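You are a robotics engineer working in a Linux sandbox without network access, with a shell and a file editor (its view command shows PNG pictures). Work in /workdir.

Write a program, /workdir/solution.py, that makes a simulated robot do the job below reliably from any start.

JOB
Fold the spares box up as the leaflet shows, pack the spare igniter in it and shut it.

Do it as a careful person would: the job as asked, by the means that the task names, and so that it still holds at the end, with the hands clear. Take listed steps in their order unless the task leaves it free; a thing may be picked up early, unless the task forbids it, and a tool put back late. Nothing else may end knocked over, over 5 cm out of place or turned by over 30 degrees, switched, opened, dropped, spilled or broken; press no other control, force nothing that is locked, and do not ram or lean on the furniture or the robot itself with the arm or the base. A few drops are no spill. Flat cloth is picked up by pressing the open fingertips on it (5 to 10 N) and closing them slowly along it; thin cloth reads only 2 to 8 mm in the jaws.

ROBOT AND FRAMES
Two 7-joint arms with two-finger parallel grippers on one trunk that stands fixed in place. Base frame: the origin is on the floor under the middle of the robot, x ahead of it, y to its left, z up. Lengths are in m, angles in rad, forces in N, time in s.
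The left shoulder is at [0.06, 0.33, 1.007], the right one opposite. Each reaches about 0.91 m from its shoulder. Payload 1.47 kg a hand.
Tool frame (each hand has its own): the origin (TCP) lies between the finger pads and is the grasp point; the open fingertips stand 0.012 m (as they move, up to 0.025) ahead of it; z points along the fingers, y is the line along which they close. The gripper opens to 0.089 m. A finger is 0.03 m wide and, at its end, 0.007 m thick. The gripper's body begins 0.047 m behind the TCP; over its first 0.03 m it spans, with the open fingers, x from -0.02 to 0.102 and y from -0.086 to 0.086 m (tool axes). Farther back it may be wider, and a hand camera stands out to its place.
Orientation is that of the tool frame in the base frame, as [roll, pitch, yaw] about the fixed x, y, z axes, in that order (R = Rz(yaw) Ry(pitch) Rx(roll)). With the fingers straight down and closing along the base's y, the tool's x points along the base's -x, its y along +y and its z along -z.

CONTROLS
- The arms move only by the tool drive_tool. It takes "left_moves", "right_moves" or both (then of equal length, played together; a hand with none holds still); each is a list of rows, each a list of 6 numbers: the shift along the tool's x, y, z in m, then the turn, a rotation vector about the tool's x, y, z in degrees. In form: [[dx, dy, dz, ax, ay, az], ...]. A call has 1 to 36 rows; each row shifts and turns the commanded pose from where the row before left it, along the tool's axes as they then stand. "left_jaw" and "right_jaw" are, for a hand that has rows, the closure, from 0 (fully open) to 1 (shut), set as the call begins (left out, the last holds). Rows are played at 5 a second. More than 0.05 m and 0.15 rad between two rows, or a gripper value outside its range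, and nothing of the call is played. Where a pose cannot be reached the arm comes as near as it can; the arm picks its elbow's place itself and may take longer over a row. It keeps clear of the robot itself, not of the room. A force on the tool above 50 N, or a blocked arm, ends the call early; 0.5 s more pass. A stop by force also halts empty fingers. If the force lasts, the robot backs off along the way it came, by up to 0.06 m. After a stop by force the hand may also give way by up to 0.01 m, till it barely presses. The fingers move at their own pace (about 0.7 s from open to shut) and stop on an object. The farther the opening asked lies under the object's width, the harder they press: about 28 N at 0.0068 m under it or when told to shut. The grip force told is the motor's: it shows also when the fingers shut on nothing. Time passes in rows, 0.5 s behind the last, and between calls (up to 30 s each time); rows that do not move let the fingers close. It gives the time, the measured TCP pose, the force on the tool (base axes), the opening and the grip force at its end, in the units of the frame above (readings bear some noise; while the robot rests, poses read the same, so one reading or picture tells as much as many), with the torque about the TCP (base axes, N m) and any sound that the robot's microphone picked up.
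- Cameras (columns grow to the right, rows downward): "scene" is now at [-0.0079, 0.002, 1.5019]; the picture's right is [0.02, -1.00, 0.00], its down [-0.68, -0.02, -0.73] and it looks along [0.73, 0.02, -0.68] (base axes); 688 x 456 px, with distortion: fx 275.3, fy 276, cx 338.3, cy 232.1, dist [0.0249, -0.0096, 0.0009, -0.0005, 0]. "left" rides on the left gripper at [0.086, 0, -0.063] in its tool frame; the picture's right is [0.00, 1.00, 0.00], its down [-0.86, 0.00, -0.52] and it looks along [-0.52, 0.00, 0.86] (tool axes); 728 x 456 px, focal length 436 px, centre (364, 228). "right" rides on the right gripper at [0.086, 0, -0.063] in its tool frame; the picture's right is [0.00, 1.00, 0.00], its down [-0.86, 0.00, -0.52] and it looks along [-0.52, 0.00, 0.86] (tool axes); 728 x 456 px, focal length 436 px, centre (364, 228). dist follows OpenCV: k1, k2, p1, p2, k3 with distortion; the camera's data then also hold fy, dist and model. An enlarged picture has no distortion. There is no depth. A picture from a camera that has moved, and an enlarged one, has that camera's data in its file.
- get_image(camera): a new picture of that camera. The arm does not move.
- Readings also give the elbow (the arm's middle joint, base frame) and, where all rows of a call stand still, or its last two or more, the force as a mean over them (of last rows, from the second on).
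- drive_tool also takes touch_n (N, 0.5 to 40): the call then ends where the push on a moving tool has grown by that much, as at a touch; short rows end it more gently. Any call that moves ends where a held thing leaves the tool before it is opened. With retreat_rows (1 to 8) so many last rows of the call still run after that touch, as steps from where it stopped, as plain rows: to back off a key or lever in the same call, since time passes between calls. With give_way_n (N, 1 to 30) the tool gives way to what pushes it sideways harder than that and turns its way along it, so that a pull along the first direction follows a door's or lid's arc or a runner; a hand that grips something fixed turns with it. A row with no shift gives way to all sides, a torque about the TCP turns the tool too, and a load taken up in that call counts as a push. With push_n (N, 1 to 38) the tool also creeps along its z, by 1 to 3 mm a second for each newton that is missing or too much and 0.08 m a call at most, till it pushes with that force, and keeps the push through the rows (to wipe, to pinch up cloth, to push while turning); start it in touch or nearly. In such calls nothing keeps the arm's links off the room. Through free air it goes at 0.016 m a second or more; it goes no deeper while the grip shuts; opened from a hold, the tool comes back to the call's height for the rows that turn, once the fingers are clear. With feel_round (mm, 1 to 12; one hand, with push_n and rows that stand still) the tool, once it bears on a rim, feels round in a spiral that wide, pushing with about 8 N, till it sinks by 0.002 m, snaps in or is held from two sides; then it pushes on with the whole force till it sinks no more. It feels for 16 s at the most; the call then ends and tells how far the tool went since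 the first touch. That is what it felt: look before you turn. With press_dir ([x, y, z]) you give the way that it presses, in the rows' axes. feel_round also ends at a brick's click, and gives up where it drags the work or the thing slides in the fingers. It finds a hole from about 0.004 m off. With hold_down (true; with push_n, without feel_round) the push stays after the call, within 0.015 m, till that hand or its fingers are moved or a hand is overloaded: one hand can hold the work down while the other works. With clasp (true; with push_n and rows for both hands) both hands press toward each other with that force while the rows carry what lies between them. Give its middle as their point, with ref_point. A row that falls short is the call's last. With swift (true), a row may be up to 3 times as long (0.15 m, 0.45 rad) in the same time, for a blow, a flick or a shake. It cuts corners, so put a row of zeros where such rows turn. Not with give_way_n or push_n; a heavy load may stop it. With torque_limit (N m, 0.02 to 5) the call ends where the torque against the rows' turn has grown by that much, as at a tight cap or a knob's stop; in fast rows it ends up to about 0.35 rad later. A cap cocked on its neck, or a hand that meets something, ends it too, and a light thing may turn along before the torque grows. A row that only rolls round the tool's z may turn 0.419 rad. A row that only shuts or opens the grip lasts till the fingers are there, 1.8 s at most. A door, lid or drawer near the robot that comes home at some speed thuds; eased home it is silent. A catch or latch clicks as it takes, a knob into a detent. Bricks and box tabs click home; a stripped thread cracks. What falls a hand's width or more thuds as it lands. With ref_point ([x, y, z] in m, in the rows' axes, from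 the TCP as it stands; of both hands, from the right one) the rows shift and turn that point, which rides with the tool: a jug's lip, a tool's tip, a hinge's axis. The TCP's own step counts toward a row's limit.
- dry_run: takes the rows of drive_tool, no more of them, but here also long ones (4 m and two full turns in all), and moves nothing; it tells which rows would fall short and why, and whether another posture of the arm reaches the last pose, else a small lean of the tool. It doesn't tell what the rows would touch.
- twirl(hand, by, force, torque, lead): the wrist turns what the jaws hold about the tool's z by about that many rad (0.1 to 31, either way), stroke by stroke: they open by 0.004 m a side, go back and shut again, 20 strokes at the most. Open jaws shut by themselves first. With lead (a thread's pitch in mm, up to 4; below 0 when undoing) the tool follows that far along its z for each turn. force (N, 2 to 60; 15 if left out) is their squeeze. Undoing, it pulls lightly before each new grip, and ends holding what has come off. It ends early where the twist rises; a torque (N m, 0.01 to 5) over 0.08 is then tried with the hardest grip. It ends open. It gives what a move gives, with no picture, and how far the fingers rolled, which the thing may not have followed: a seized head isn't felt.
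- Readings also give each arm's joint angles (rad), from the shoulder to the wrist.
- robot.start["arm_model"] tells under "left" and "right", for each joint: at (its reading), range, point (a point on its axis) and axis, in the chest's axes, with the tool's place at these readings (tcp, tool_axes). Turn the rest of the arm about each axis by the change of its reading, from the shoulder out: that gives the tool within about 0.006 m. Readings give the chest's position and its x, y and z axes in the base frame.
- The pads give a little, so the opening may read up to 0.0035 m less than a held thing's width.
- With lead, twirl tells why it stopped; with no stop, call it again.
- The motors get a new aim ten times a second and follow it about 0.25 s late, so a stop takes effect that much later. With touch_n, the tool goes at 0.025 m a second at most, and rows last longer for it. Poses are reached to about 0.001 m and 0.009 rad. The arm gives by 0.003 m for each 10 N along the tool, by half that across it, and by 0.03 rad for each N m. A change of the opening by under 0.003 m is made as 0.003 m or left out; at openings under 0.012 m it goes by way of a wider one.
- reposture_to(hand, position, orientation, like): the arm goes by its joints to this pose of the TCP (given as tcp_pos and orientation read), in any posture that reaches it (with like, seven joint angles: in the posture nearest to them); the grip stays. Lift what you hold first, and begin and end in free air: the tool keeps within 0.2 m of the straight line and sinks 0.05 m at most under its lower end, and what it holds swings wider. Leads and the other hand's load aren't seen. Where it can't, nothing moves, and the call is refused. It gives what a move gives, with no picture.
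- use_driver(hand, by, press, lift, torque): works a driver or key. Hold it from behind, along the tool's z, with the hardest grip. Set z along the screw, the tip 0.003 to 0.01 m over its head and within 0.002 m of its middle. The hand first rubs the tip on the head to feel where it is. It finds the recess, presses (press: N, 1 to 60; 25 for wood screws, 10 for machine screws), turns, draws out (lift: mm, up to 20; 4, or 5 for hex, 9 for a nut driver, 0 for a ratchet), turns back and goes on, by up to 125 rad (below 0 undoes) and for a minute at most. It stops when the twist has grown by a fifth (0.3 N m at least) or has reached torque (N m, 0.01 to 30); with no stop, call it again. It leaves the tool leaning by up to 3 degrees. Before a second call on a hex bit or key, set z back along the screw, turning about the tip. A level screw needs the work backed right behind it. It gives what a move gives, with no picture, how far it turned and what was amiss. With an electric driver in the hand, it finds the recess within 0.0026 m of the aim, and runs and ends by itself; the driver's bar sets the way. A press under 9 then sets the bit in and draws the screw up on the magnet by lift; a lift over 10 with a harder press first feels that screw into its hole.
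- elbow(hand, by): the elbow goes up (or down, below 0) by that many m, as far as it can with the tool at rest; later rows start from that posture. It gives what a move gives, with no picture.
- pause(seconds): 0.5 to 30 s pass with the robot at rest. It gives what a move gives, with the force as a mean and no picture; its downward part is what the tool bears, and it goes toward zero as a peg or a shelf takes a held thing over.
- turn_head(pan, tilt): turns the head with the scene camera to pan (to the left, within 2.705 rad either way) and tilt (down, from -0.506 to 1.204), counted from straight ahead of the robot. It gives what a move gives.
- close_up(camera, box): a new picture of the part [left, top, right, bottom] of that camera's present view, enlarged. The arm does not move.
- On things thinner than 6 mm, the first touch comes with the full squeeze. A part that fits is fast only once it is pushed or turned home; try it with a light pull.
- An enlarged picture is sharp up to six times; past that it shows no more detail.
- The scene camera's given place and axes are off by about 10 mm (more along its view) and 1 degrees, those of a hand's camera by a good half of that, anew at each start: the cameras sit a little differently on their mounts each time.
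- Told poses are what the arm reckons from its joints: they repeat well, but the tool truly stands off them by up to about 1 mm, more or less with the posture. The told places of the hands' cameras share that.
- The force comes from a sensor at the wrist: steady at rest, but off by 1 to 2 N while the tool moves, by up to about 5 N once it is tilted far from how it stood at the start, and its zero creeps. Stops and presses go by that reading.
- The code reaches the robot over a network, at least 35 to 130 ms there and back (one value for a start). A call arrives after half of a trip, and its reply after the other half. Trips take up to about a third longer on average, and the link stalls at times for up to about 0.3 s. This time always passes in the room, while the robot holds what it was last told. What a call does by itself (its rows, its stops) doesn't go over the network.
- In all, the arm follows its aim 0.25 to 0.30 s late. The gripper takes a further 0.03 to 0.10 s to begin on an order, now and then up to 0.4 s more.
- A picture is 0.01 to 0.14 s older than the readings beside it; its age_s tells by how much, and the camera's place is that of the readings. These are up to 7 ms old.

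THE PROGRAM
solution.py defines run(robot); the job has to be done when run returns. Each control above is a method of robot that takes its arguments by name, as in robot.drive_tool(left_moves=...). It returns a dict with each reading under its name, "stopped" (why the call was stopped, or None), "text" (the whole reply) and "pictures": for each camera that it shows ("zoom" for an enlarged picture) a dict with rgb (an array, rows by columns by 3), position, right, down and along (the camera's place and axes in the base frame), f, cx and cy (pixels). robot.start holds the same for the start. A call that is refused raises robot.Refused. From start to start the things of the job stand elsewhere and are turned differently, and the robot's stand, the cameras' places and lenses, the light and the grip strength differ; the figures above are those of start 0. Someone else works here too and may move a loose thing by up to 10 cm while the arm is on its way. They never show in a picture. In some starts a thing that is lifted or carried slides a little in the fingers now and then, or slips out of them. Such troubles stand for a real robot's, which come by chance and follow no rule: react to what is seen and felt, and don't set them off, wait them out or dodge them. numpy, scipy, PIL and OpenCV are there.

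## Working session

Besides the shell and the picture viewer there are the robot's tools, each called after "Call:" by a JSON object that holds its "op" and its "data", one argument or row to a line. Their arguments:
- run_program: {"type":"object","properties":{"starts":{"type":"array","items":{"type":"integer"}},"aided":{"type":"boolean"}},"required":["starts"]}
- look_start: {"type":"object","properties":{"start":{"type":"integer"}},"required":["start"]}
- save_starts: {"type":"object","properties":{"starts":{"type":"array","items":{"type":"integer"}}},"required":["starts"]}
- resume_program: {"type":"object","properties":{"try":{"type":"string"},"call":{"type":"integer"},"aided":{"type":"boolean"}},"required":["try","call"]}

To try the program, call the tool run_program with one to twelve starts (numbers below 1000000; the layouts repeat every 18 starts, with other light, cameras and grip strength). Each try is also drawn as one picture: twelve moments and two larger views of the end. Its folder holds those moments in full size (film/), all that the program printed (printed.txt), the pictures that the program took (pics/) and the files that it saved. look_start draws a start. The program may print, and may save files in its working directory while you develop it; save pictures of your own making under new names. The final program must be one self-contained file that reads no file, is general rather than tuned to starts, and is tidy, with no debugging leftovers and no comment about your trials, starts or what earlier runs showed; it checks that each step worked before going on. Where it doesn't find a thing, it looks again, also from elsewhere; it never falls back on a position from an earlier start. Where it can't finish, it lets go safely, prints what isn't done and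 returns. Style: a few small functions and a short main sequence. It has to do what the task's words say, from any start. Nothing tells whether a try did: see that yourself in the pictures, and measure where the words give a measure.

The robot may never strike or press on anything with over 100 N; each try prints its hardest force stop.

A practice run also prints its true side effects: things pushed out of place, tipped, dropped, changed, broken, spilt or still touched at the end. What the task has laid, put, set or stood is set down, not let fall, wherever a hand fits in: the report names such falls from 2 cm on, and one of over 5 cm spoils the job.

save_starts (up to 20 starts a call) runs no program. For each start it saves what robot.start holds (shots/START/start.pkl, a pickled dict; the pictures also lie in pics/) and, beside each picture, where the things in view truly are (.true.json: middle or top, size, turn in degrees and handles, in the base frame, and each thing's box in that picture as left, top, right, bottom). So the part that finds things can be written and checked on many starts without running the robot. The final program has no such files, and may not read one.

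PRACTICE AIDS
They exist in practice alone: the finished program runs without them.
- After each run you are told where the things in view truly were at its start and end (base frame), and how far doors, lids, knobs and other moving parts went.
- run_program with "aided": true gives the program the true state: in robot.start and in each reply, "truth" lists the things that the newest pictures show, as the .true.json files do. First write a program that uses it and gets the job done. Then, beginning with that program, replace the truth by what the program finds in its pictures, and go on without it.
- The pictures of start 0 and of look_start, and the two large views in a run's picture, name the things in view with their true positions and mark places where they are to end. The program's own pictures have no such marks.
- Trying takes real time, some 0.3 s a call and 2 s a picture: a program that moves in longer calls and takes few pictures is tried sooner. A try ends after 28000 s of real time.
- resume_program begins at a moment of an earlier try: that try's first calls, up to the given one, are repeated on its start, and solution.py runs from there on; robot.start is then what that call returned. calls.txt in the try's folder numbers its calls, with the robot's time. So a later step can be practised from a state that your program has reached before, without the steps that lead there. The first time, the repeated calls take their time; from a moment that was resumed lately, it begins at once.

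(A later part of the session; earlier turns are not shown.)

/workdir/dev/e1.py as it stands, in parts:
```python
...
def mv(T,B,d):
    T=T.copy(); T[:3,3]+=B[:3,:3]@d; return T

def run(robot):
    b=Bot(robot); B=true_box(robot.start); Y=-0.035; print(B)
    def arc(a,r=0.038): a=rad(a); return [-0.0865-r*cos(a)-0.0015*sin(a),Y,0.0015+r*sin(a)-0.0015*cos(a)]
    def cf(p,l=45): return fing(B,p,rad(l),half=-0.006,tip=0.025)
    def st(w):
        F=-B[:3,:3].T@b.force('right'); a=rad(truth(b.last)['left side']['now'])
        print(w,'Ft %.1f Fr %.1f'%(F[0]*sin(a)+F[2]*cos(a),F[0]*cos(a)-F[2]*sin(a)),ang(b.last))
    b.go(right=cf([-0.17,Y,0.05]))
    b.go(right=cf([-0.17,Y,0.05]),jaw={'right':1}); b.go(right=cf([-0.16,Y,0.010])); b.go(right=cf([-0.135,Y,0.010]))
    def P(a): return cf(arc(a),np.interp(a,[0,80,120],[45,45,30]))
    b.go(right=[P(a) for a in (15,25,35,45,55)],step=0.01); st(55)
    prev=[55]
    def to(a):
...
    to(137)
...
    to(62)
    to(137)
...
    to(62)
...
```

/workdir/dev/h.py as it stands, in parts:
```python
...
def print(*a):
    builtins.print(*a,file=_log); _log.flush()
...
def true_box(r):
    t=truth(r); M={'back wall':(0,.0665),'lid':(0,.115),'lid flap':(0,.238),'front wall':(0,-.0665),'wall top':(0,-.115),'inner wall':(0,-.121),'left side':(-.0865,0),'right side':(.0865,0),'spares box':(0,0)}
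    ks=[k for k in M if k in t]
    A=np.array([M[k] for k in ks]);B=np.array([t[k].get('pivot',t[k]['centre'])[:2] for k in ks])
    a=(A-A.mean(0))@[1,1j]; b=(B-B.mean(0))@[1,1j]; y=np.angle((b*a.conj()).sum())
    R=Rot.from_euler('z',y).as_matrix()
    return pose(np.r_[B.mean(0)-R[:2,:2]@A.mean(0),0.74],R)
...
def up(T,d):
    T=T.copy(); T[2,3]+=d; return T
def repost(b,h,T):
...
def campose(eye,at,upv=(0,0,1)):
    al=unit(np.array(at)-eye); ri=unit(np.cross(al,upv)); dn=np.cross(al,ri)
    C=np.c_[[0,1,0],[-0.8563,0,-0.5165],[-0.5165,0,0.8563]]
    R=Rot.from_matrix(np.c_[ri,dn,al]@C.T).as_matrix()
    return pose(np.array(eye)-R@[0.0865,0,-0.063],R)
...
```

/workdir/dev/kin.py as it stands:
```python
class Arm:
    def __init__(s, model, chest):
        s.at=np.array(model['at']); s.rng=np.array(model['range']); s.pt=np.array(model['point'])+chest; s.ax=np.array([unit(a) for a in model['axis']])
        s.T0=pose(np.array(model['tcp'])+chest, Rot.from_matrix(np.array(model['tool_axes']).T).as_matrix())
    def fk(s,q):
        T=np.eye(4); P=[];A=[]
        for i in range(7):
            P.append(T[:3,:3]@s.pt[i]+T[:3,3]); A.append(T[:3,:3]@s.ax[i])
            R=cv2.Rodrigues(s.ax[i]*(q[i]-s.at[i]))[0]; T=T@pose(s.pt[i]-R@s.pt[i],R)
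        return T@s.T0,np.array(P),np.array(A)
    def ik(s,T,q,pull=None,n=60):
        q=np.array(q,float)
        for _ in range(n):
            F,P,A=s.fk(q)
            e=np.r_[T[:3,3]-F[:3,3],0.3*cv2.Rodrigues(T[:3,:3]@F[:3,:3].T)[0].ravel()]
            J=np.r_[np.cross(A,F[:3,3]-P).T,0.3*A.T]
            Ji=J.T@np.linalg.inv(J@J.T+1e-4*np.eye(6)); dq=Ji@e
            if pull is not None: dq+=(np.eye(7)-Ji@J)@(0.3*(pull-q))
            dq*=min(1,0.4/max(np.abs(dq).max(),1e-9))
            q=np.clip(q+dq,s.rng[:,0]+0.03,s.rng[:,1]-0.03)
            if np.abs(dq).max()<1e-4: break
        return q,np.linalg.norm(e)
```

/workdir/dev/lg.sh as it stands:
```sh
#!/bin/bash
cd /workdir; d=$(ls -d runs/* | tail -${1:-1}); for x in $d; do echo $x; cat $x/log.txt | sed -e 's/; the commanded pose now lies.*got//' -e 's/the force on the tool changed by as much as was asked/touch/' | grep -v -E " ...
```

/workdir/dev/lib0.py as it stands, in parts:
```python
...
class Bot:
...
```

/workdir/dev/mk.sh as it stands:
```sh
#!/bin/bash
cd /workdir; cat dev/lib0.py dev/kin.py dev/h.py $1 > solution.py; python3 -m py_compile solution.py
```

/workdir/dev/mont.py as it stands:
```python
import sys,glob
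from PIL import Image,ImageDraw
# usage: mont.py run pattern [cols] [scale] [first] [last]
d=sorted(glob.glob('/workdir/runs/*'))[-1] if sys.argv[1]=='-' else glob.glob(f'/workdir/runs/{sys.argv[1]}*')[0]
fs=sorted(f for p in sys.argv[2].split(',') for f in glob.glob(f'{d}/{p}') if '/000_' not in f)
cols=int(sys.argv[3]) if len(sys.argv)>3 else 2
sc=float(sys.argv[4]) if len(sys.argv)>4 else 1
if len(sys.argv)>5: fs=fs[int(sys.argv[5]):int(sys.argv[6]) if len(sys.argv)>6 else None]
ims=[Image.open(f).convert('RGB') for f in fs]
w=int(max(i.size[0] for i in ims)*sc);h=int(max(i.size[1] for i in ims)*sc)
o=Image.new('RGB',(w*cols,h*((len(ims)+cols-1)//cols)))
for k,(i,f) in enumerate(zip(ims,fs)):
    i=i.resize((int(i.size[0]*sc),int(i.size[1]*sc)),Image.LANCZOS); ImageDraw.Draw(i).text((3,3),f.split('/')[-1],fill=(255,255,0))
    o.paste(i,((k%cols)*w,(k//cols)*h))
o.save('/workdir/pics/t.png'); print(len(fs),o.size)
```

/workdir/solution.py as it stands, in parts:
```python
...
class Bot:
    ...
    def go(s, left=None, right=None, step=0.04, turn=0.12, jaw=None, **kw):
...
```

```bash
cd /workdir; dev/lg.sh | sed -E 's/  +/ /g';  python3 dev/mont.py - 'pics/*.png' 3 0.6
```

```text
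runs/015_start0
[[ 0.88 -0.48 0. 0.58]
 [ 0.48 0.88 0. 0.17]
 [ 0. 0. 1. 0.74]
 [ 0. 0. 0. 1. ]]
55 Ft 3.3 Fr 8.3 LS=53 | [0.579, 0.17, 0.741] 29.0 0
75 Ft 3.6 Fr 5.1 LS=72 | [0.579, 0.17, 0.741] 29.0 0
95 Ft 3.1 Fr 1.0 LS=92 | [0.579, 0.17, 0.741] 29.0 0
75 Ft 1.3 Fr 3.2 LS=74 | [0.579, 0.17, 0.741] 29.0 0
55 Ft 0.4 Fr 4.8 LS=59 | [0.579, 0.17, 0.741] 29.0 0
40 Ft -0.4 Fr 7.5 LS=47 | [0.579, 0.17, 0.741] 29.0 0
55 Ft 0.9 Fr 5.3 LS=58 | [0.579, 0.17, 0.741] 29.0 0
75 Ft 1.6 Fr 3.6 LS=74 | [0.579, 0.17, 0.741] 29.0 0
95 Ft 3.3 Fr 1.6 LS=93 | [0.579, 0.17, 0.741] 29.0 0
115 Ft 3.2 Fr -0.3 LS=112 | [0.579, 0.17, 0.741] 29.0 0
130 Ft 3.8 Fr -1.2 LS=127 | [0.579, 0.17, 0.741] 29.0 0
110 Ft 2.1 Fr 1.4 LS=108 | [0.579, 0.17, 0.741] 29.0 0
90 Ft 1.2 Fr 1.1 LS=89 | [0.579, 0.17, 0.741] 29.0 0
70 Ft 0.1 Fr 2.0 LS=71 | [0.579, 0.17, 0.741] 29.0 0
50 Ft -0.5 Fr 5.0 LS=56 | [0.579, 0.17, 0.741] 29.0 0
130 Ft 3.2 Fr -1.4 LS=127 | [0.579, 0.17, 0.741] 29.0 0
145 Ft 8.8 Fr -2.6 lbe=-5 lfe=-5 LS=138 | [0.579, 0.17, 0.741] 29.0 0
155 Ft 16.1 Fr -4.3 lbe=-19 lfe=-19 LS=144 | [0.579, 0.17, 0.741] 29.0 0
165 Ft 23.1 Fr -6.8 lbe=-35 lfe=-35 LS=149 | [0.579, 0.171, 0.741] 29.0 0
175 Ft 21.4 Fr -9.4 lbe=-75 lfe=-75 LS=160 | [0.579, 0.171, 0.741] 29.0 0
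180 Ft 26.7 Fr -10.8 lbe=-78 lfe=-78 LS=161 | [0.579, 0.171, 0.741] 29.0 0
10 s Ft 25.1 Fr -8.9 lbe=-79 lfe=-79 LS=161 | [0.58, 0.171, 0.741] 29.0 0
160 Ft 5.8 Fr -1.8 lbe=-69 lfe=-69 LS=157 | [0.58, 0.171, 0.741] 29.0 0
140 Ft 2.0 Fr 0.7 lbe=-45 lfe=-45 LS=137 | [0.58, 0.171, 0.741] 29.0 0
120 Ft 1.1 Fr 0.7 lbe=-45 lfe=-45 LS=116 | [0.58, 0.171, 0.741] 29.0 0
100 Ft 0.2 Fr 0.9 lbe=-45 lfe=-45 LS=97 | [0.58, 0.171, 0.741] 29.0 0
80 Ft 0.5 Fr 1.3 lbe=-45 lfe=-45 LS=96 | [0.58, 0.171, 0.741] 29.0 0
60 Ft 0.5 Fr 1.1 lbe=-45 lfe=-45 LS=96 | [0.58, 0.171, 0.741] 29.0 0
35 s lbe=-45 lfe=-45 LS=96 | [0.58, 0.171, 0.741] 29.0 0
2 (1308, 273)
```

```bash
cd /workdir
python3 - <<'E'
s=open('dev/e1.py').read()
c=s.index("    prev=55")
s=s[:c]+'''    prev=[55]
    def to(a):
        b.go(right=[P(x) for x in np.linspace(prev[0],a,int(abs(a-prev[0])/10)+2)[1:]],step=0.02); prev[0]=a; st(a)
    to(137); to(62)
    to(137)
    for i in range(3): b.last=robot.pause(seconds=10); st('hold 10')
    to(62)
    to(137)
    for i in range(3): b.last=robot.pause(seconds=30); st('hold 30')
    to(62)
    for i in range(5): to(137); to(62)
    b.last=robot.pause(seconds=30); st('free 30')
'''
open('dev/e1.py','w').write(s)
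E
dev/mk.sh dev/e1.py
```

```text
(no output)
```

Call:
{"op": "resume_program", "data": {
  "try": "014_start0",
  "call": 26,
  "aided": true
}}

```text
start 0: the program ran to its end; ended at 242 s after 28 calls; force stops 0; side effects: spares is still touched; picture: runs/016_start0/film.png
truly, at the start (base frame, m): spares box middle [0.573, 0.169, 0.741], turned 28.0 degrees; spare igniter middle [0.673, -0.118, 0.756], turned 15.0 degrees; spares box inside top [0.573, 0.17, 0.743], turned 28.0 degrees; spares box lid flap middle [0.454, 0.397, 0.741], turned to 0.0 degrees (shut 90.0, open 0.0)
truly, at the end (base frame, m): spares box middle [0.578, 0.169, 0.741], turned 29.0 degrees; spare igniter middle [0.673, -0.118, 0.756], turned 15.0 degrees; spares box inside top [0.578, 0.171, 0.743], turned 29.0 degrees; spares box left side middle [0.499, 0.125, 0.765], turned to 80.1 degrees (shut 90.0, open 0.0); spares box left front ear middle [0.544, 0.044, 0.765], turned to -1.3 degrees (shut 90.0, open 0.0); spares box back wall middle [0.534, 0.249, 0.742], turned to 0.2 degrees (shut 90.0, open 0.0); spares box right side middle [0.675, 0.223, 0.742], turned to 0.2 degrees (shut 90.0, open 0.0); spares box right back ear middle [0.631, 0.302, 0.742], turned to 0.2 degrees (shut 90.0, open 0.0); spares box front wall middle [0.623, 0.09, 0.742], turned to -0.0 degrees (shut 90.0, open 0.0); spares box left back ear middle [0.455, 0.204, 0.765], turned to -1.3 degrees (shut 90.0, open 0.0); spares box wall top middle [0.636, 0.066, 0.742], turned to -0.0 degrees (shut 90.0, open 0.0); spares box right front ear middle [0.72, 0.142, 0.742], turned to -0.0 degrees (shut 90.0, open 0.0); spares box lid middle [0.493, 0.324, 0.742],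 turned to -0.2 degrees (shut 90.0, open 0.0); spares box inner wall middle [0.649, 0.043, 0.742], turned to -0.0 degrees (shut 90.0, open 0.0); spares box right lid wing middle [0.579, 0.375, 0.742], turned to -0.0 degrees (shut 90.0, open 0.0); spares box left lid wing middle [0.404, 0.278, 0.742], turned to -0.0 degrees (shut 90.0, open 0.0)
truly, parts that move: spares box lid flap turns from 90 (shut) to 0 (open) degrees: 0 at the start, 0 to 0 on the way, 0 at the end; spares box left side turns from 90 (shut) to 0 (open) degrees: 16.2 at the start, 16.2 to 135.3 on the way, 80.1 at the end; spares box back wall turns from 90 (shut) to 0 (open) degrees: 0.1 at the start, 0.1 to 0.2 on the way, 0.2 at the end; spares box left front ear turns from 90 (shut) to 0 (open) degrees: -0 at the start, -1.9 to -0 on the way, -1.3 at the end; spares box right side turns from 90 (shut) to 0 (open) degrees: 0.1 at the start, 0.1 to 0.2 on the way, 0.2 at the end; spares box left back ear turns from 90 (shut) to 0 (open) degrees: 0.1 at the start, -1.9 to 0.1 on the way, -1.3 at the end; spares box right back ear turns from 90 (shut) to 0 (open) degrees: 0.1 at the start, 0.1 to 0.2 on the way, 0.2 at the end; spares box front wall turns from 90 (shut) to 0 (open) degrees: -0 at the start, -0 to -0 on the way, -0 at the end
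```

```bash
cd /workdir; dev/lg.sh | sed -E 's/  +/ /g; s/\|.*//'
```

```text
runs/016_start0
[[ 0.88 -0.48 0. 0.58]
 [ 0.48 0.88 0. 0.17]
 [ 0. 0. 1. 0.74]
 [ 0. 0. 0. 1. ]]
55 Ft 2.9 Fr 6.0 LS=53 
137 Ft 4.2 Fr -1.8 LS=134 
62 Ft -0.2 Fr 1.5 LS=67 
137 Ft 3.6 Fr -0.2 LS=134 
hold 10 Ft 3.7 Fr 0.2 LS=134 
hold 10 Ft 3.6 Fr 0.1 LS=134 
hold 10 Ft 3.5 Fr 0.1 LS=134 
62 Ft 0.2 Fr 1.5 LS=80 
137 Ft 3.0 Fr 0.3 LS=134 
hold 30 Ft 3.4 Fr -0.2 LS=134 
hold 30 Ft 3.4 Fr -0.1 LS=134 
hold 30 Ft 3.5 Fr -0.2 LS=134 
62 Ft 0.1 Fr 1.1 LS=80 
137 Ft 3.6 Fr -0.5 LS=134 
62 Ft 0.4 Fr 0.9 LS=80 
137 Ft 3.9 Fr 0.1 LS=134 
62 Ft 0.3 Fr 1.1 LS=80 
137 Ft 4.7 Fr -0.9 lbe=-1 lfe=-1 LS=135 
62 Ft 0.2 Fr 1.0 lbe=-1 lfe=-1 LS=80 
137 Ft 4.5 Fr -0.6 lbe=-2 lfe=-2 LS=135 
62 Ft 0.1 Fr 1.0 lbe=-1 lfe=-1 LS=80 
137 Ft 4.7 Fr 0.2 lbe=-2 lfe=-2 LS=135 
62 Ft 0.3 Fr 1.2 lbe=-1 lfe=-1 LS=80 
free 30 Ft 0.3 Fr 1.2 lbe=-1 lfe=-1 LS=80 
```

```bash
cd /workdir
cat > dev/e2.py <<'E'
def run(robot):
    import pickle
    b=Bot(robot); B=true_box(robot.start); out=[]
    b.go(right=up(mv(b.cmd['right'],np.eye(4),[-0.05,-0.25,0]),0.05))
    for k,(X,Y,h,xd) in enumerate([(0,0.05,0.36,(1,0,0)),(0,0.15,0.24,(0,1,0)),(0,-0.06,0.24,(0,1,0)),(0,0.05,0.24,(0,1,0)),(0,0.15,0.24,(0,-1,0)),(0,-0.05,0.24,(0,-1,0))]):
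        at=(B@[X,Y,0,1])[:3]; xd=B[:3,:3]@xd
        T=campose(at+[0,0,h]+0.25*h*xd,at,xd)
        try: repost(b,'left',T)
        except robot.Refused as e: print('refused',k); continue
        b.go(left=T,jaw={'left':0})
        r=robot.get_image(camera='left'); out.append((r['pictures']['left'],b.at('left')))
    pickle.dump((B,out),open('views.pkl','wb'))
E
dev/mk.sh dev/e2.py
cat > dev/top.py <<'E'
import pickle,numpy as np,cv2
def rect(p,x0,x1,y0,y1,s,z=0.74):
    xs=np.arange(x1,x0,-s); ys=np.arange(y1,y0,-s); X,Y=np.meshgrid(xs,ys,indexing='ij')
    d=np.stack([X,Y,np.full_like(X,z)],-1)-p['position']; w=d@np.array(p['along']); a=d@np.array(p['right'])/w; b=d@np.array(p['down'])/w
    k=p.get('dist',[0]*5); r=a*a+b*b; f=1+k[0]*r+k[1]*r*r+k[4]*r**3
    u=a*f+2*k[2]*a*b+k[3]*(r+2*a*a); v=b*f+k[2]*(r+2*b*b)+2*k[3]*a*b
    return cv2.remap(p['rgb'],(p['cx']+p['f']*u).astype('f4'),(p['cy']+p.get('fy',p['f'])*v).astype('f4'),cv2.INTER_LINEAR)
if __name__=='__main__':
    ims=[]
    for s in range(18):
        p=pickle.load(open(f'shots/{s}/start.pkl','rb'))['pictures']['scene']
        im=rect(p,0.2,1.0,-0.6,0.7,0.004).copy()
        for x in np.arange(0.2,1.0,0.1): cv2.line(im,(0,int((1-x)/0.004)),(400,int((1-x)/0.004)),(255,255,0) if abs(x-0.5)<0.01 else (90,90,90),1)
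        cv2.line(im,(175,0),(175,300),(255,255,0),1); cv2.putText(im,str(s),(3,15),0,0.5,(255,0,0),2); ims.append(im)
    print({k:v for k,v in p.items() if k!='rgb'})
    ims+= [ims[0]*0]*2
    cv2.imwrite('pics/t.png',np.vstack([np.hstack(ims[i:i+4]) for i in range(0,20,4)])[...,::-1])
E
python3 dev/top.py
```

```text
{'position': array([-2.0600e-02, -1.0000e-04,  1.4841e+00]), 'right': array([-5.e-04, -1.e+00,  0.e+00]), 'down': array([-8.135e-01,  4.000e-04, -5.815e-01]), 'along': array([ 5.815e-01, -3.000e-04, -8.135e-01]), 'f': 276.7, 'cx': 338.3, 'cy': 232.1, 'fy': 277.4, 'dist': array([ 0.0249, -0.0096,  0.0009, -0.0005,  0.    ]), 'model': 'radial', 'age_s': 0.107}
```

View /workdir/pics/t.png

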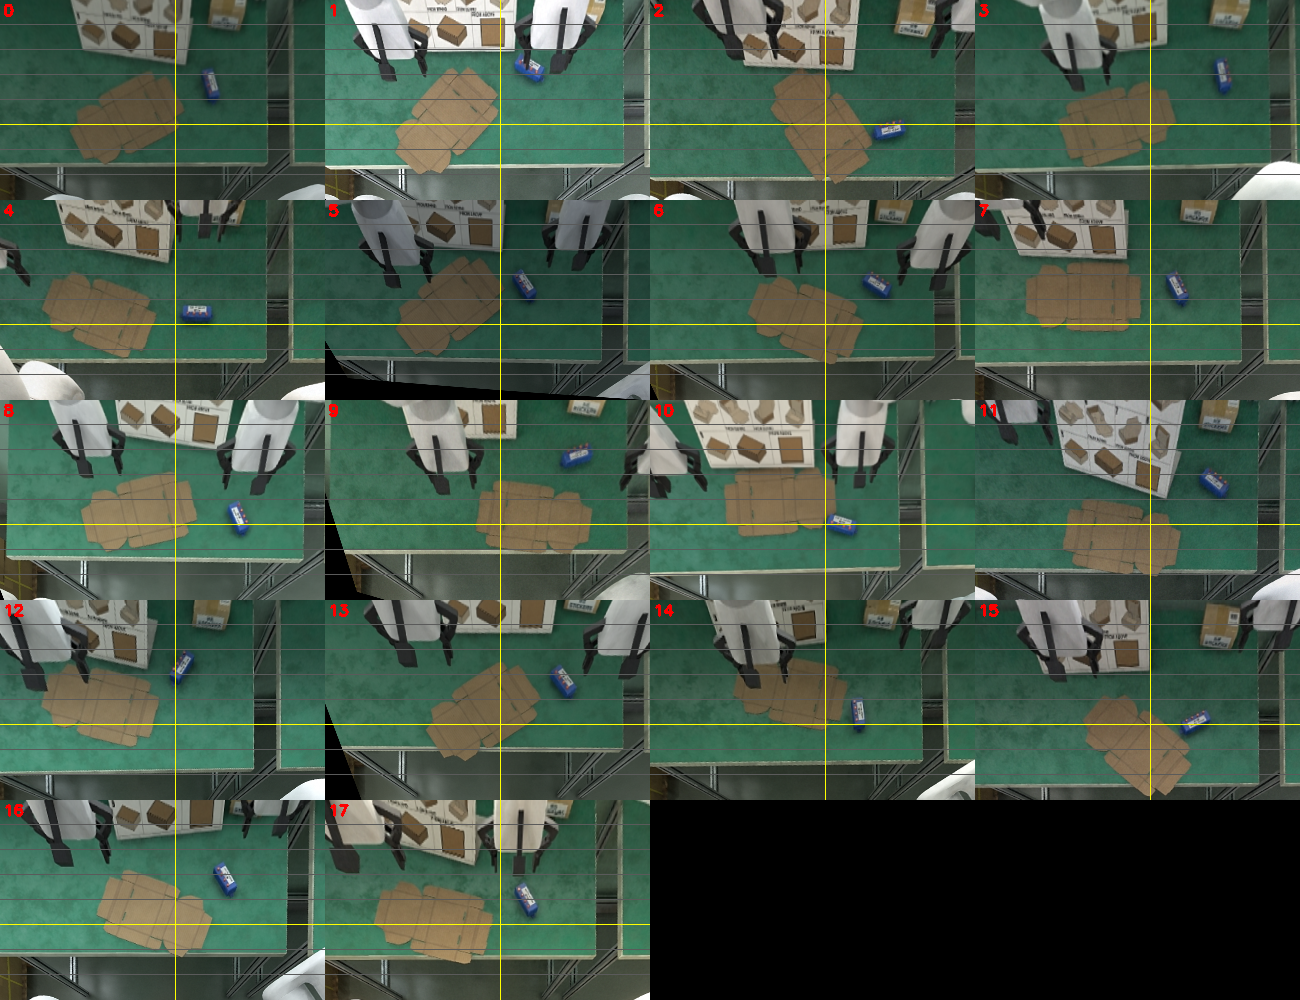

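Call:
{"op": "run_program", "data": {
  "starts": [8],
  "aided": true
}}

```text
start 8: the program ran to its end; ended at 25 s after 19 calls; force stops 0; side effects: none; picture: runs/017_start8/film.png
truly, at the start (base frame, m): spares box middle [0.561, 0.11, 0.741], turned 14.0 degrees; spare igniter middle [0.523, -0.232, 0.756], turned -156.0 degrees; spares box inside top [0.56, 0.111, 0.743], turned 14.0 degrees; spares box back wall middle [0.539, 0.198, 0.741], turned to -0.0 degrees (shut 90.0, open 0.0); spares box left back ear middle [0.432, 0.171, 0.741], turned to 0.0 degrees (shut 90.0, open 0.0); spares box lid middle [0.519, 0.281, 0.741], turned to -0.0 degrees (shut 90.0, open 0.0); spares box left lid wing middle [0.421, 0.26, 0.741], turned to 0.0 degrees (shut 90.0, open 0.0); spares box left side middle [0.453, 0.083, 0.741], turned to 0.0 degrees (shut 90.0, open 0.0); spares box lid flap middle [0.499, 0.36, 0.741], turned to 0.0 degrees (shut 90.0, open 0.0); spares box right back ear middle [0.646, 0.224, 0.741], turned to 0.0 degrees (shut 90.0, open 0.0); spares box right lid wing middle [0.615, 0.308, 0.741], turned to 0.0 degrees (shut 90.0, open 0.0); spares box right side middle [0.668, 0.136, 0.741], turned to 0.0 degrees (shut 90.0, open 0.0); spares box front wall middle [0.582, 0.022, 0.741], turned to -0.0 degrees (shut 90.0, open 0.0); spares box left front ear middle [0.475, -0.006, 0.741], turned to -0.0 degrees (shut 90.0, open 0.0); spares box wall top middle [0.589, -0.005, 0.741], turned to -0.0 degrees (shut 90.0, open 0.0); spares box inner wall middle [0.595, -0.031, 0.741], turned to 0.0 degrees (shut 90.0, open 0.0)
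truly, at the end (base frame, m): spares box middle [0.561, 0.11, 0.741], turned 14.0 degrees; spare igniter middle [0.523, -0.232, 0.756], turned -156.0 degrees; spares box inside top [0.56, 0.111, 0.743], turned 14.0 degrees; spares box front wall middle [0.582, 0.022, 0.741], turned to -0.0 degrees (shut 90.0, open 0.0); spares box wall top middle [0.589, -0.005, 0.741], turned to -0.0 degrees (shut 90.0, open 0.0); spares box inner wall middle [0.595, -0.031, 0.741], turned to 0.0 degrees (shut 90.0, open 0.0); spares box right side middle [0.668, 0.136, 0.741], turned to 0.0 degrees (shut 90.0, open 0.0); spares box right front ear middle [0.69, 0.046, 0.741], turned to -0.0 degrees (shut 90.0, open 0.0); spares box left side middle [0.453, 0.083, 0.741], turned to 0.0 degrees (shut 90.0, open 0.0); spares box left front ear middle [0.475, -0.006, 0.741], turned to -0.0 degrees (shut 90.0, open 0.0); spares box back wall middle [0.539, 0.198, 0.741], turned to -0.0 degrees (shut 90.0, open 0.0); spares box right back ear middle [0.646, 0.224, 0.741], turned to 0.0 degrees (shut 90.0, open 0.0); spares box left back ear middle [0.432, 0.171, 0.741], turned to 0.0 degrees (shut 90.0, open 0.0); spares box lid middle [0.519, 0.281, 0.741], turned to -0.0 degrees (shut 90.0, open 0.0); spares box right lid wing middle [0.615, 0.308, 0.741], turned to 0.0 degrees (shut 90.0, open 0.0); spares box left lid wing middle [0.421, 0.26, 0.741], turned to 0.0 degrees (shut 90.0, open 0.0)
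truly, parts that move: spares box back wall turns from 90 (shut) to 0 (open) degrees: -0 at the start, -0 to -0 on the way, -0 at the end; spares box left back ear turns from 90 (shut) to 0 (open) degrees: 0 at the start, 0 to 0 on the way, 0 at the end; spares box lid turns from 90 (shut) to 0 (open) degrees: -0 at the start, -0 to -0 on the way, -0 at the end; spares box left lid wing turns from 90 (shut) to 0 (open) degrees: 0 at the start, 0 to 0 on the way, 0 at the end; spares box left side turns from 90 (shut) to 0 (open) degrees: 0 at the start, 0 to 0 on the way, 0 at the end; spares box lid flap turns from 90 (shut) to 0 (open) degrees: 0 at the start, 0 to 0 on the way, 0 at the end; spares box right back ear turns from 90 (shut) to 0 (open) degrees: 0 at the start, 0 to 0 on the way, 0 at the end; spares box right lid wing turns from 90 (shut) to 0 (open) degrees: 0 at the start, 0 to 0 on the way, 0 at the end
```

```bash
cd /workdir && ls && ls dev runs && cat dev/lib0.py dev/kin.py dev/h.py
```

```text
__pycache__
dev
pics
runs
shots
solution.py
start0
dev:
e1.py
e2.py
h.py
kin.py
lg.sh
lib0.py
mk.sh
mont.py
t1.py
top.py

runs:
001_start0
003_start8
004_start8
005_start8
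006_start0
007_start0
008_start8
009_start8
010_start8
011_start0
012_start0
013_start0
014_start0
015_start0
016_start0
017_start8
import numpy as np, cv2, json
from scipy.spatial.transform import Rotation as Rot
np.set_printoptions(precision=2, suppress=True, linewidth=160)
def pose(p, R):
    T=np.eye(4); T[:3,:3]=R; T[:3,3]=p; return T
def unit(v):
    v=np.asarray(v,float); return v/np.linalg.norm(v)
def axes(z, x=None, y=None):
    z=unit(z)
    if x is not None:
        y=unit(np.cross(z,x))
    else:
        y=unit(np.asarray(y,float)-z*np.dot(y,z))
    return np.c_[np.cross(y,z),y,z]
def between(A,B,s):
    rv=Rot.from_matrix(A[:3,:3].T@B[:3,:3]).as_rotvec()
    return pose(A[:3,3]+s*(B[:3,3]-A[:3,3]), A[:3,:3]@Rot.from_rotvec(s*rv).as_matrix())
def gap(A,B):
    return np.linalg.norm(A[:3,3]-B[:3,3]), Rot.from_matrix(A[:3,:3].T@B[:3,:3]).magnitude()
class Bot:
    def __init__(s, robot):
        s.r=robot; s.last=robot.start; s.cmd={h:s.at(h) for h in('left','right')}
    def at(s,h):
        return pose(s.last[h+'_tcp_pos'], Rot.from_euler('xyz',s.last[h+'_orientation']).as_matrix())
    def force(s,h): return np.array(s.last[h+'_contact_force'])
    def go(s, left=None, right=None, step=0.04, turn=0.12, jaw=None, **kw):
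        ways={h:([w] if isinstance(w,np.ndarray) and w.ndim==2 else list(w)) for h,w in(('left',left),('right',right)) if w is not None}
        n=max(len(w) for w in ways.values())
        cur={h:s.cmd[h] for h in ways}; rows={h:[] for h in ways}; ends={h:[] for h in ways}
        for i in range(n):
            tgt={h:w[min(i,len(w)-1)] for h,w in ways.items()}
            k=max(max(int(np.ceil(max(gap(cur[h],tgt[h])[0]/step,gap(cur[h],tgt[h])[1]/turn)-1e-6)) for h in ways),1)
            for h in ways:
                A=cur[h]; P=A
                for j in range(1,k+1):
                    Q=between(A,tgt[h],j/k); D=np.linalg.inv(P)@Q
                    rows[h].append([float(v) for v in np.r_[D[:3,3],Rot.from_matrix(D[:3,:3]).as_rotvec(degrees=True)]]); ends[h].append(Q); P=Q
                cur[h]=tgt[h]
        N=len(next(iter(rows.values())))
        for a in range(0,N,36):
            args={h+'_moves':rows[h][a:a+36] for h in ways}
            for h,j in (jaw or {}).items(): args[h+'_jaw']=j
            s.last=s.r.drive_tool(**args,**kw)
            if s.last['stopped'] or 'push_n' in kw:
                for h in ways: s.cmd[h]=s.at(h)
                if s.last['stopped']: print('STOP',s.last['stopped']); break
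            else:
                for h in ways: s.cmd[h]=ends[h][a:a+36][-1]
        return s.last
    def err(s,h):
        T=s.at(h); C=s.cmd[h]
        return 'd',(T[:3,3]-C[:3,3])*1000,'r',Rot.from_matrix(T[:3,:3]@C[:3,:3].T).as_rotvec(degrees=True),'F',s.force(h)
class Arm:
    def __init__(s, model, chest):
        s.at=np.array(model['at']); s.rng=np.array(model['range']); s.pt=np.array(model['point'])+chest; s.ax=np.array([unit(a) for a in model['axis']])
        s.T0=pose(np.array(model['tcp'])+chest, Rot.from_matrix(np.array(model['tool_axes']).T).as_matrix())
    def fk(s,q):
        T=np.eye(4); P=[];A=[]
        for i in range(7):
            P.append(T[:3,:3]@s.pt[i]+T[:3,3]); A.append(T[:3,:3]@s.ax[i])
            R=cv2.Rodrigues(s.ax[i]*(q[i]-s.at[i]))[0]; T=T@pose(s.pt[i]-R@s.pt[i],R)
        return T@s.T0,np.array(P),np.array(A)
    def ik(s,T,q,pull=None,n=60):
        q=np.array(q,float)
        for _ in range(n):
            F,P,A=s.fk(q)
            e=np.r_[T[:3,3]-F[:3,3],0.3*cv2.Rodrigues(T[:3,:3]@F[:3,:3].T)[0].ravel()]
            J=np.r_[np.cross(A,F[:3,3]-P).T,0.3*A.T]
            Ji=J.T@np.linalg.inv(J@J.T+1e-4*np.eye(6)); dq=Ji@e
            if pull is not None: dq+=(np.eye(7)-Ji@J)@(0.3*(pull-q))
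            dq*=min(1,0.4/max(np.abs(dq).max(),1e-9))
            q=np.clip(q+dq,s.rng[:,0]+0.03,s.rng[:,1]-0.03)
            if np.abs(dq).max()<1e-4: break
        return q,np.linalg.norm(e)
import builtins
_log=open('log.txt','w')
def print(*a):
    builtins.print(*a,file=_log); _log.flush()
SH={'back wall':'BW','lid':'LID','right back ear':'rbe','left back ear':'lbe','right front ear':'rfe','left front ear':'lfe','right lid wing':'rw','left lid wing':'lw','right side':'RS','left side':'LS','lid flap':'flap','front wall':'FW','wall top':'WT','inner wall':'IW'}
def truth(r): return {t['name'].replace('spares box ',''):t for t in r['truth']}
def ang(r):
    t=truth(r); b=t.get('spares box',{})
    return ' '.join(f"{v}={t[k]['now']:.0f}" for k,v in SH.items() if k in t and abs(t[k]['now'])>0.5)+f" | {b.get('centre')} {b.get('yaw')} {b.get('tilt')}"+(' SND '+str(r.get('sound')) if 'sound' in r else '')
def true_box(r):
    t=truth(r); M={'back wall':(0,.0665),'lid':(0,.115),'lid flap':(0,.238),'front wall':(0,-.0665),'wall top':(0,-.115),'inner wall':(0,-.121),'left side':(-.0865,0),'right side':(.0865,0),'spares box':(0,0)}
    ks=[k for k in M if k in t]
    A=np.array([M[k] for k in ks]);B=np.array([t[k].get('pivot',t[k]['centre'])[:2] for k in ks])
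    a=(A-A.mean(0))@[1,1j]; b=(B-B.mean(0))@[1,1j]; y=np.angle((b*a.conj()).sum())
    R=Rot.from_euler('z',y).as_matrix()
    return pose(np.r_[B.mean(0)-R[:2,:2]@A.mean(0),0.74],R)
TIP=0.025
def tool(B,p,z,x=None,y=None,tip=TIP):
    R=axes(z,x,y); return B@pose(np.array(p)-tip*R[:,2],R)
def tipof(b,B,h,tip=TIP):
    T=np.linalg.inv(B)@b.at(h); return (T[:3,3]+tip*T[:3,2])*1000
def up(T,d):
    T=T.copy(); T[2,3]+=d; return T
def repost(b,h,T):
    a=Arm(b.r.start['arm_model'][h],np.array(b.r.start['chest position'])); best=None
    for j7 in(-2,0,2):
      for j1 in (0.6,):
        q,e=a.ik(T,[j1,0,0,1.8,0,1.2,j7],pull=np.array([j1,0,0,1.8,0,1.2,0]))
        c=e*1000+np.abs(q[[2,4,6]]).sum()
        if best is None or c<best[0]: best=(c,q)
    b.last=b.r.reposture_to(hand=h,position=T[:3,3].tolist(),orientation=Rot.from_matrix(T[:3,:3]).as_euler('xyz').tolist(),like=best[1].tolist())
    b.cmd[h]=T; print('repost',h,best[1],b.last[h+'_joint angles'],b.err(h))
from numpy import sin,cos,radians as rad
def pd(b,h,v): return (b.cmd[h][:3,:3].T@unit(v)).tolist()
def proj(pic,p):
    d=np.array(p)-pic['position']; z=d@pic['along']
    return np.array([pic['cx']+pic['f']*(d@pic['right'])/z, pic['cy']+pic.get('fy',pic['f'])*(d@pic['down'])/z]),z
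def zoom(b,cam,p,size):
    pic=b.r.get_image(camera=cam)['pictures'][cam]
    (u,v),z=proj(pic,p); w=size/2*pic['f']/z; h=w*456/728
    H,W=pic['rgb'].shape[:2]
    r=b.r.close_up(camera=cam,box=[int(max(u-w,0)),int(max(v-h,0)),int(min(u+w,W)),int(min(v+h,H))]); return r
def campose(eye,at,upv=(0,0,1)):
    al=unit(np.array(at)-eye); ri=unit(np.cross(al,upv)); dn=np.cross(al,ri)
    C=np.c_[[0,1,0],[-0.8563,0,-0.5165],[-0.5165,0,0.8563]]
    R=Rot.from_matrix(np.c_[ri,dn,al]@C.T).as_matrix()
    return pose(np.array(eye)-R@[0.0865,0,-0.063],R)
def mv(T,B,d):
    T=T.copy(); T[:3,3]+=B[:3,:3]@np.array(d,float); return T
def press(b,h,N):
    b.go(**{h:up(b.cmd[h],-0.04)},touch_n=3,step=0.004)
    assert b.last['stopped']
    for i in range(4):
        f=b.force(h)[2]
        if f>0.85*N: break
        b.go(**{h:up(b.cmd[h],-(N-f)*0.00025)},step=0.002); assert not b.last['stopped']
        print('press',b.force(h),b.err(h)[1])
def press(b,h,N,bias=(0,0,0),tol=0.12):
    b.go(**{h:up(b.cmd[h],-0.04)},touch_n=3,step=0.004)
    assert b.last['stopped']
    want=np.array([0,0,N])-np.array(bias)
    for i in range(6):
        d=want-b.force(h)
        if np.linalg.norm(d)<tol*N: break
        b.go(**{h:mv(b.cmd[h],np.eye(4),-d*[0.0003,0.0003,0.0004])},step=0.003); assert not b.last['stopped']
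        print('press',b.force(h),b.err(h)[1])
```

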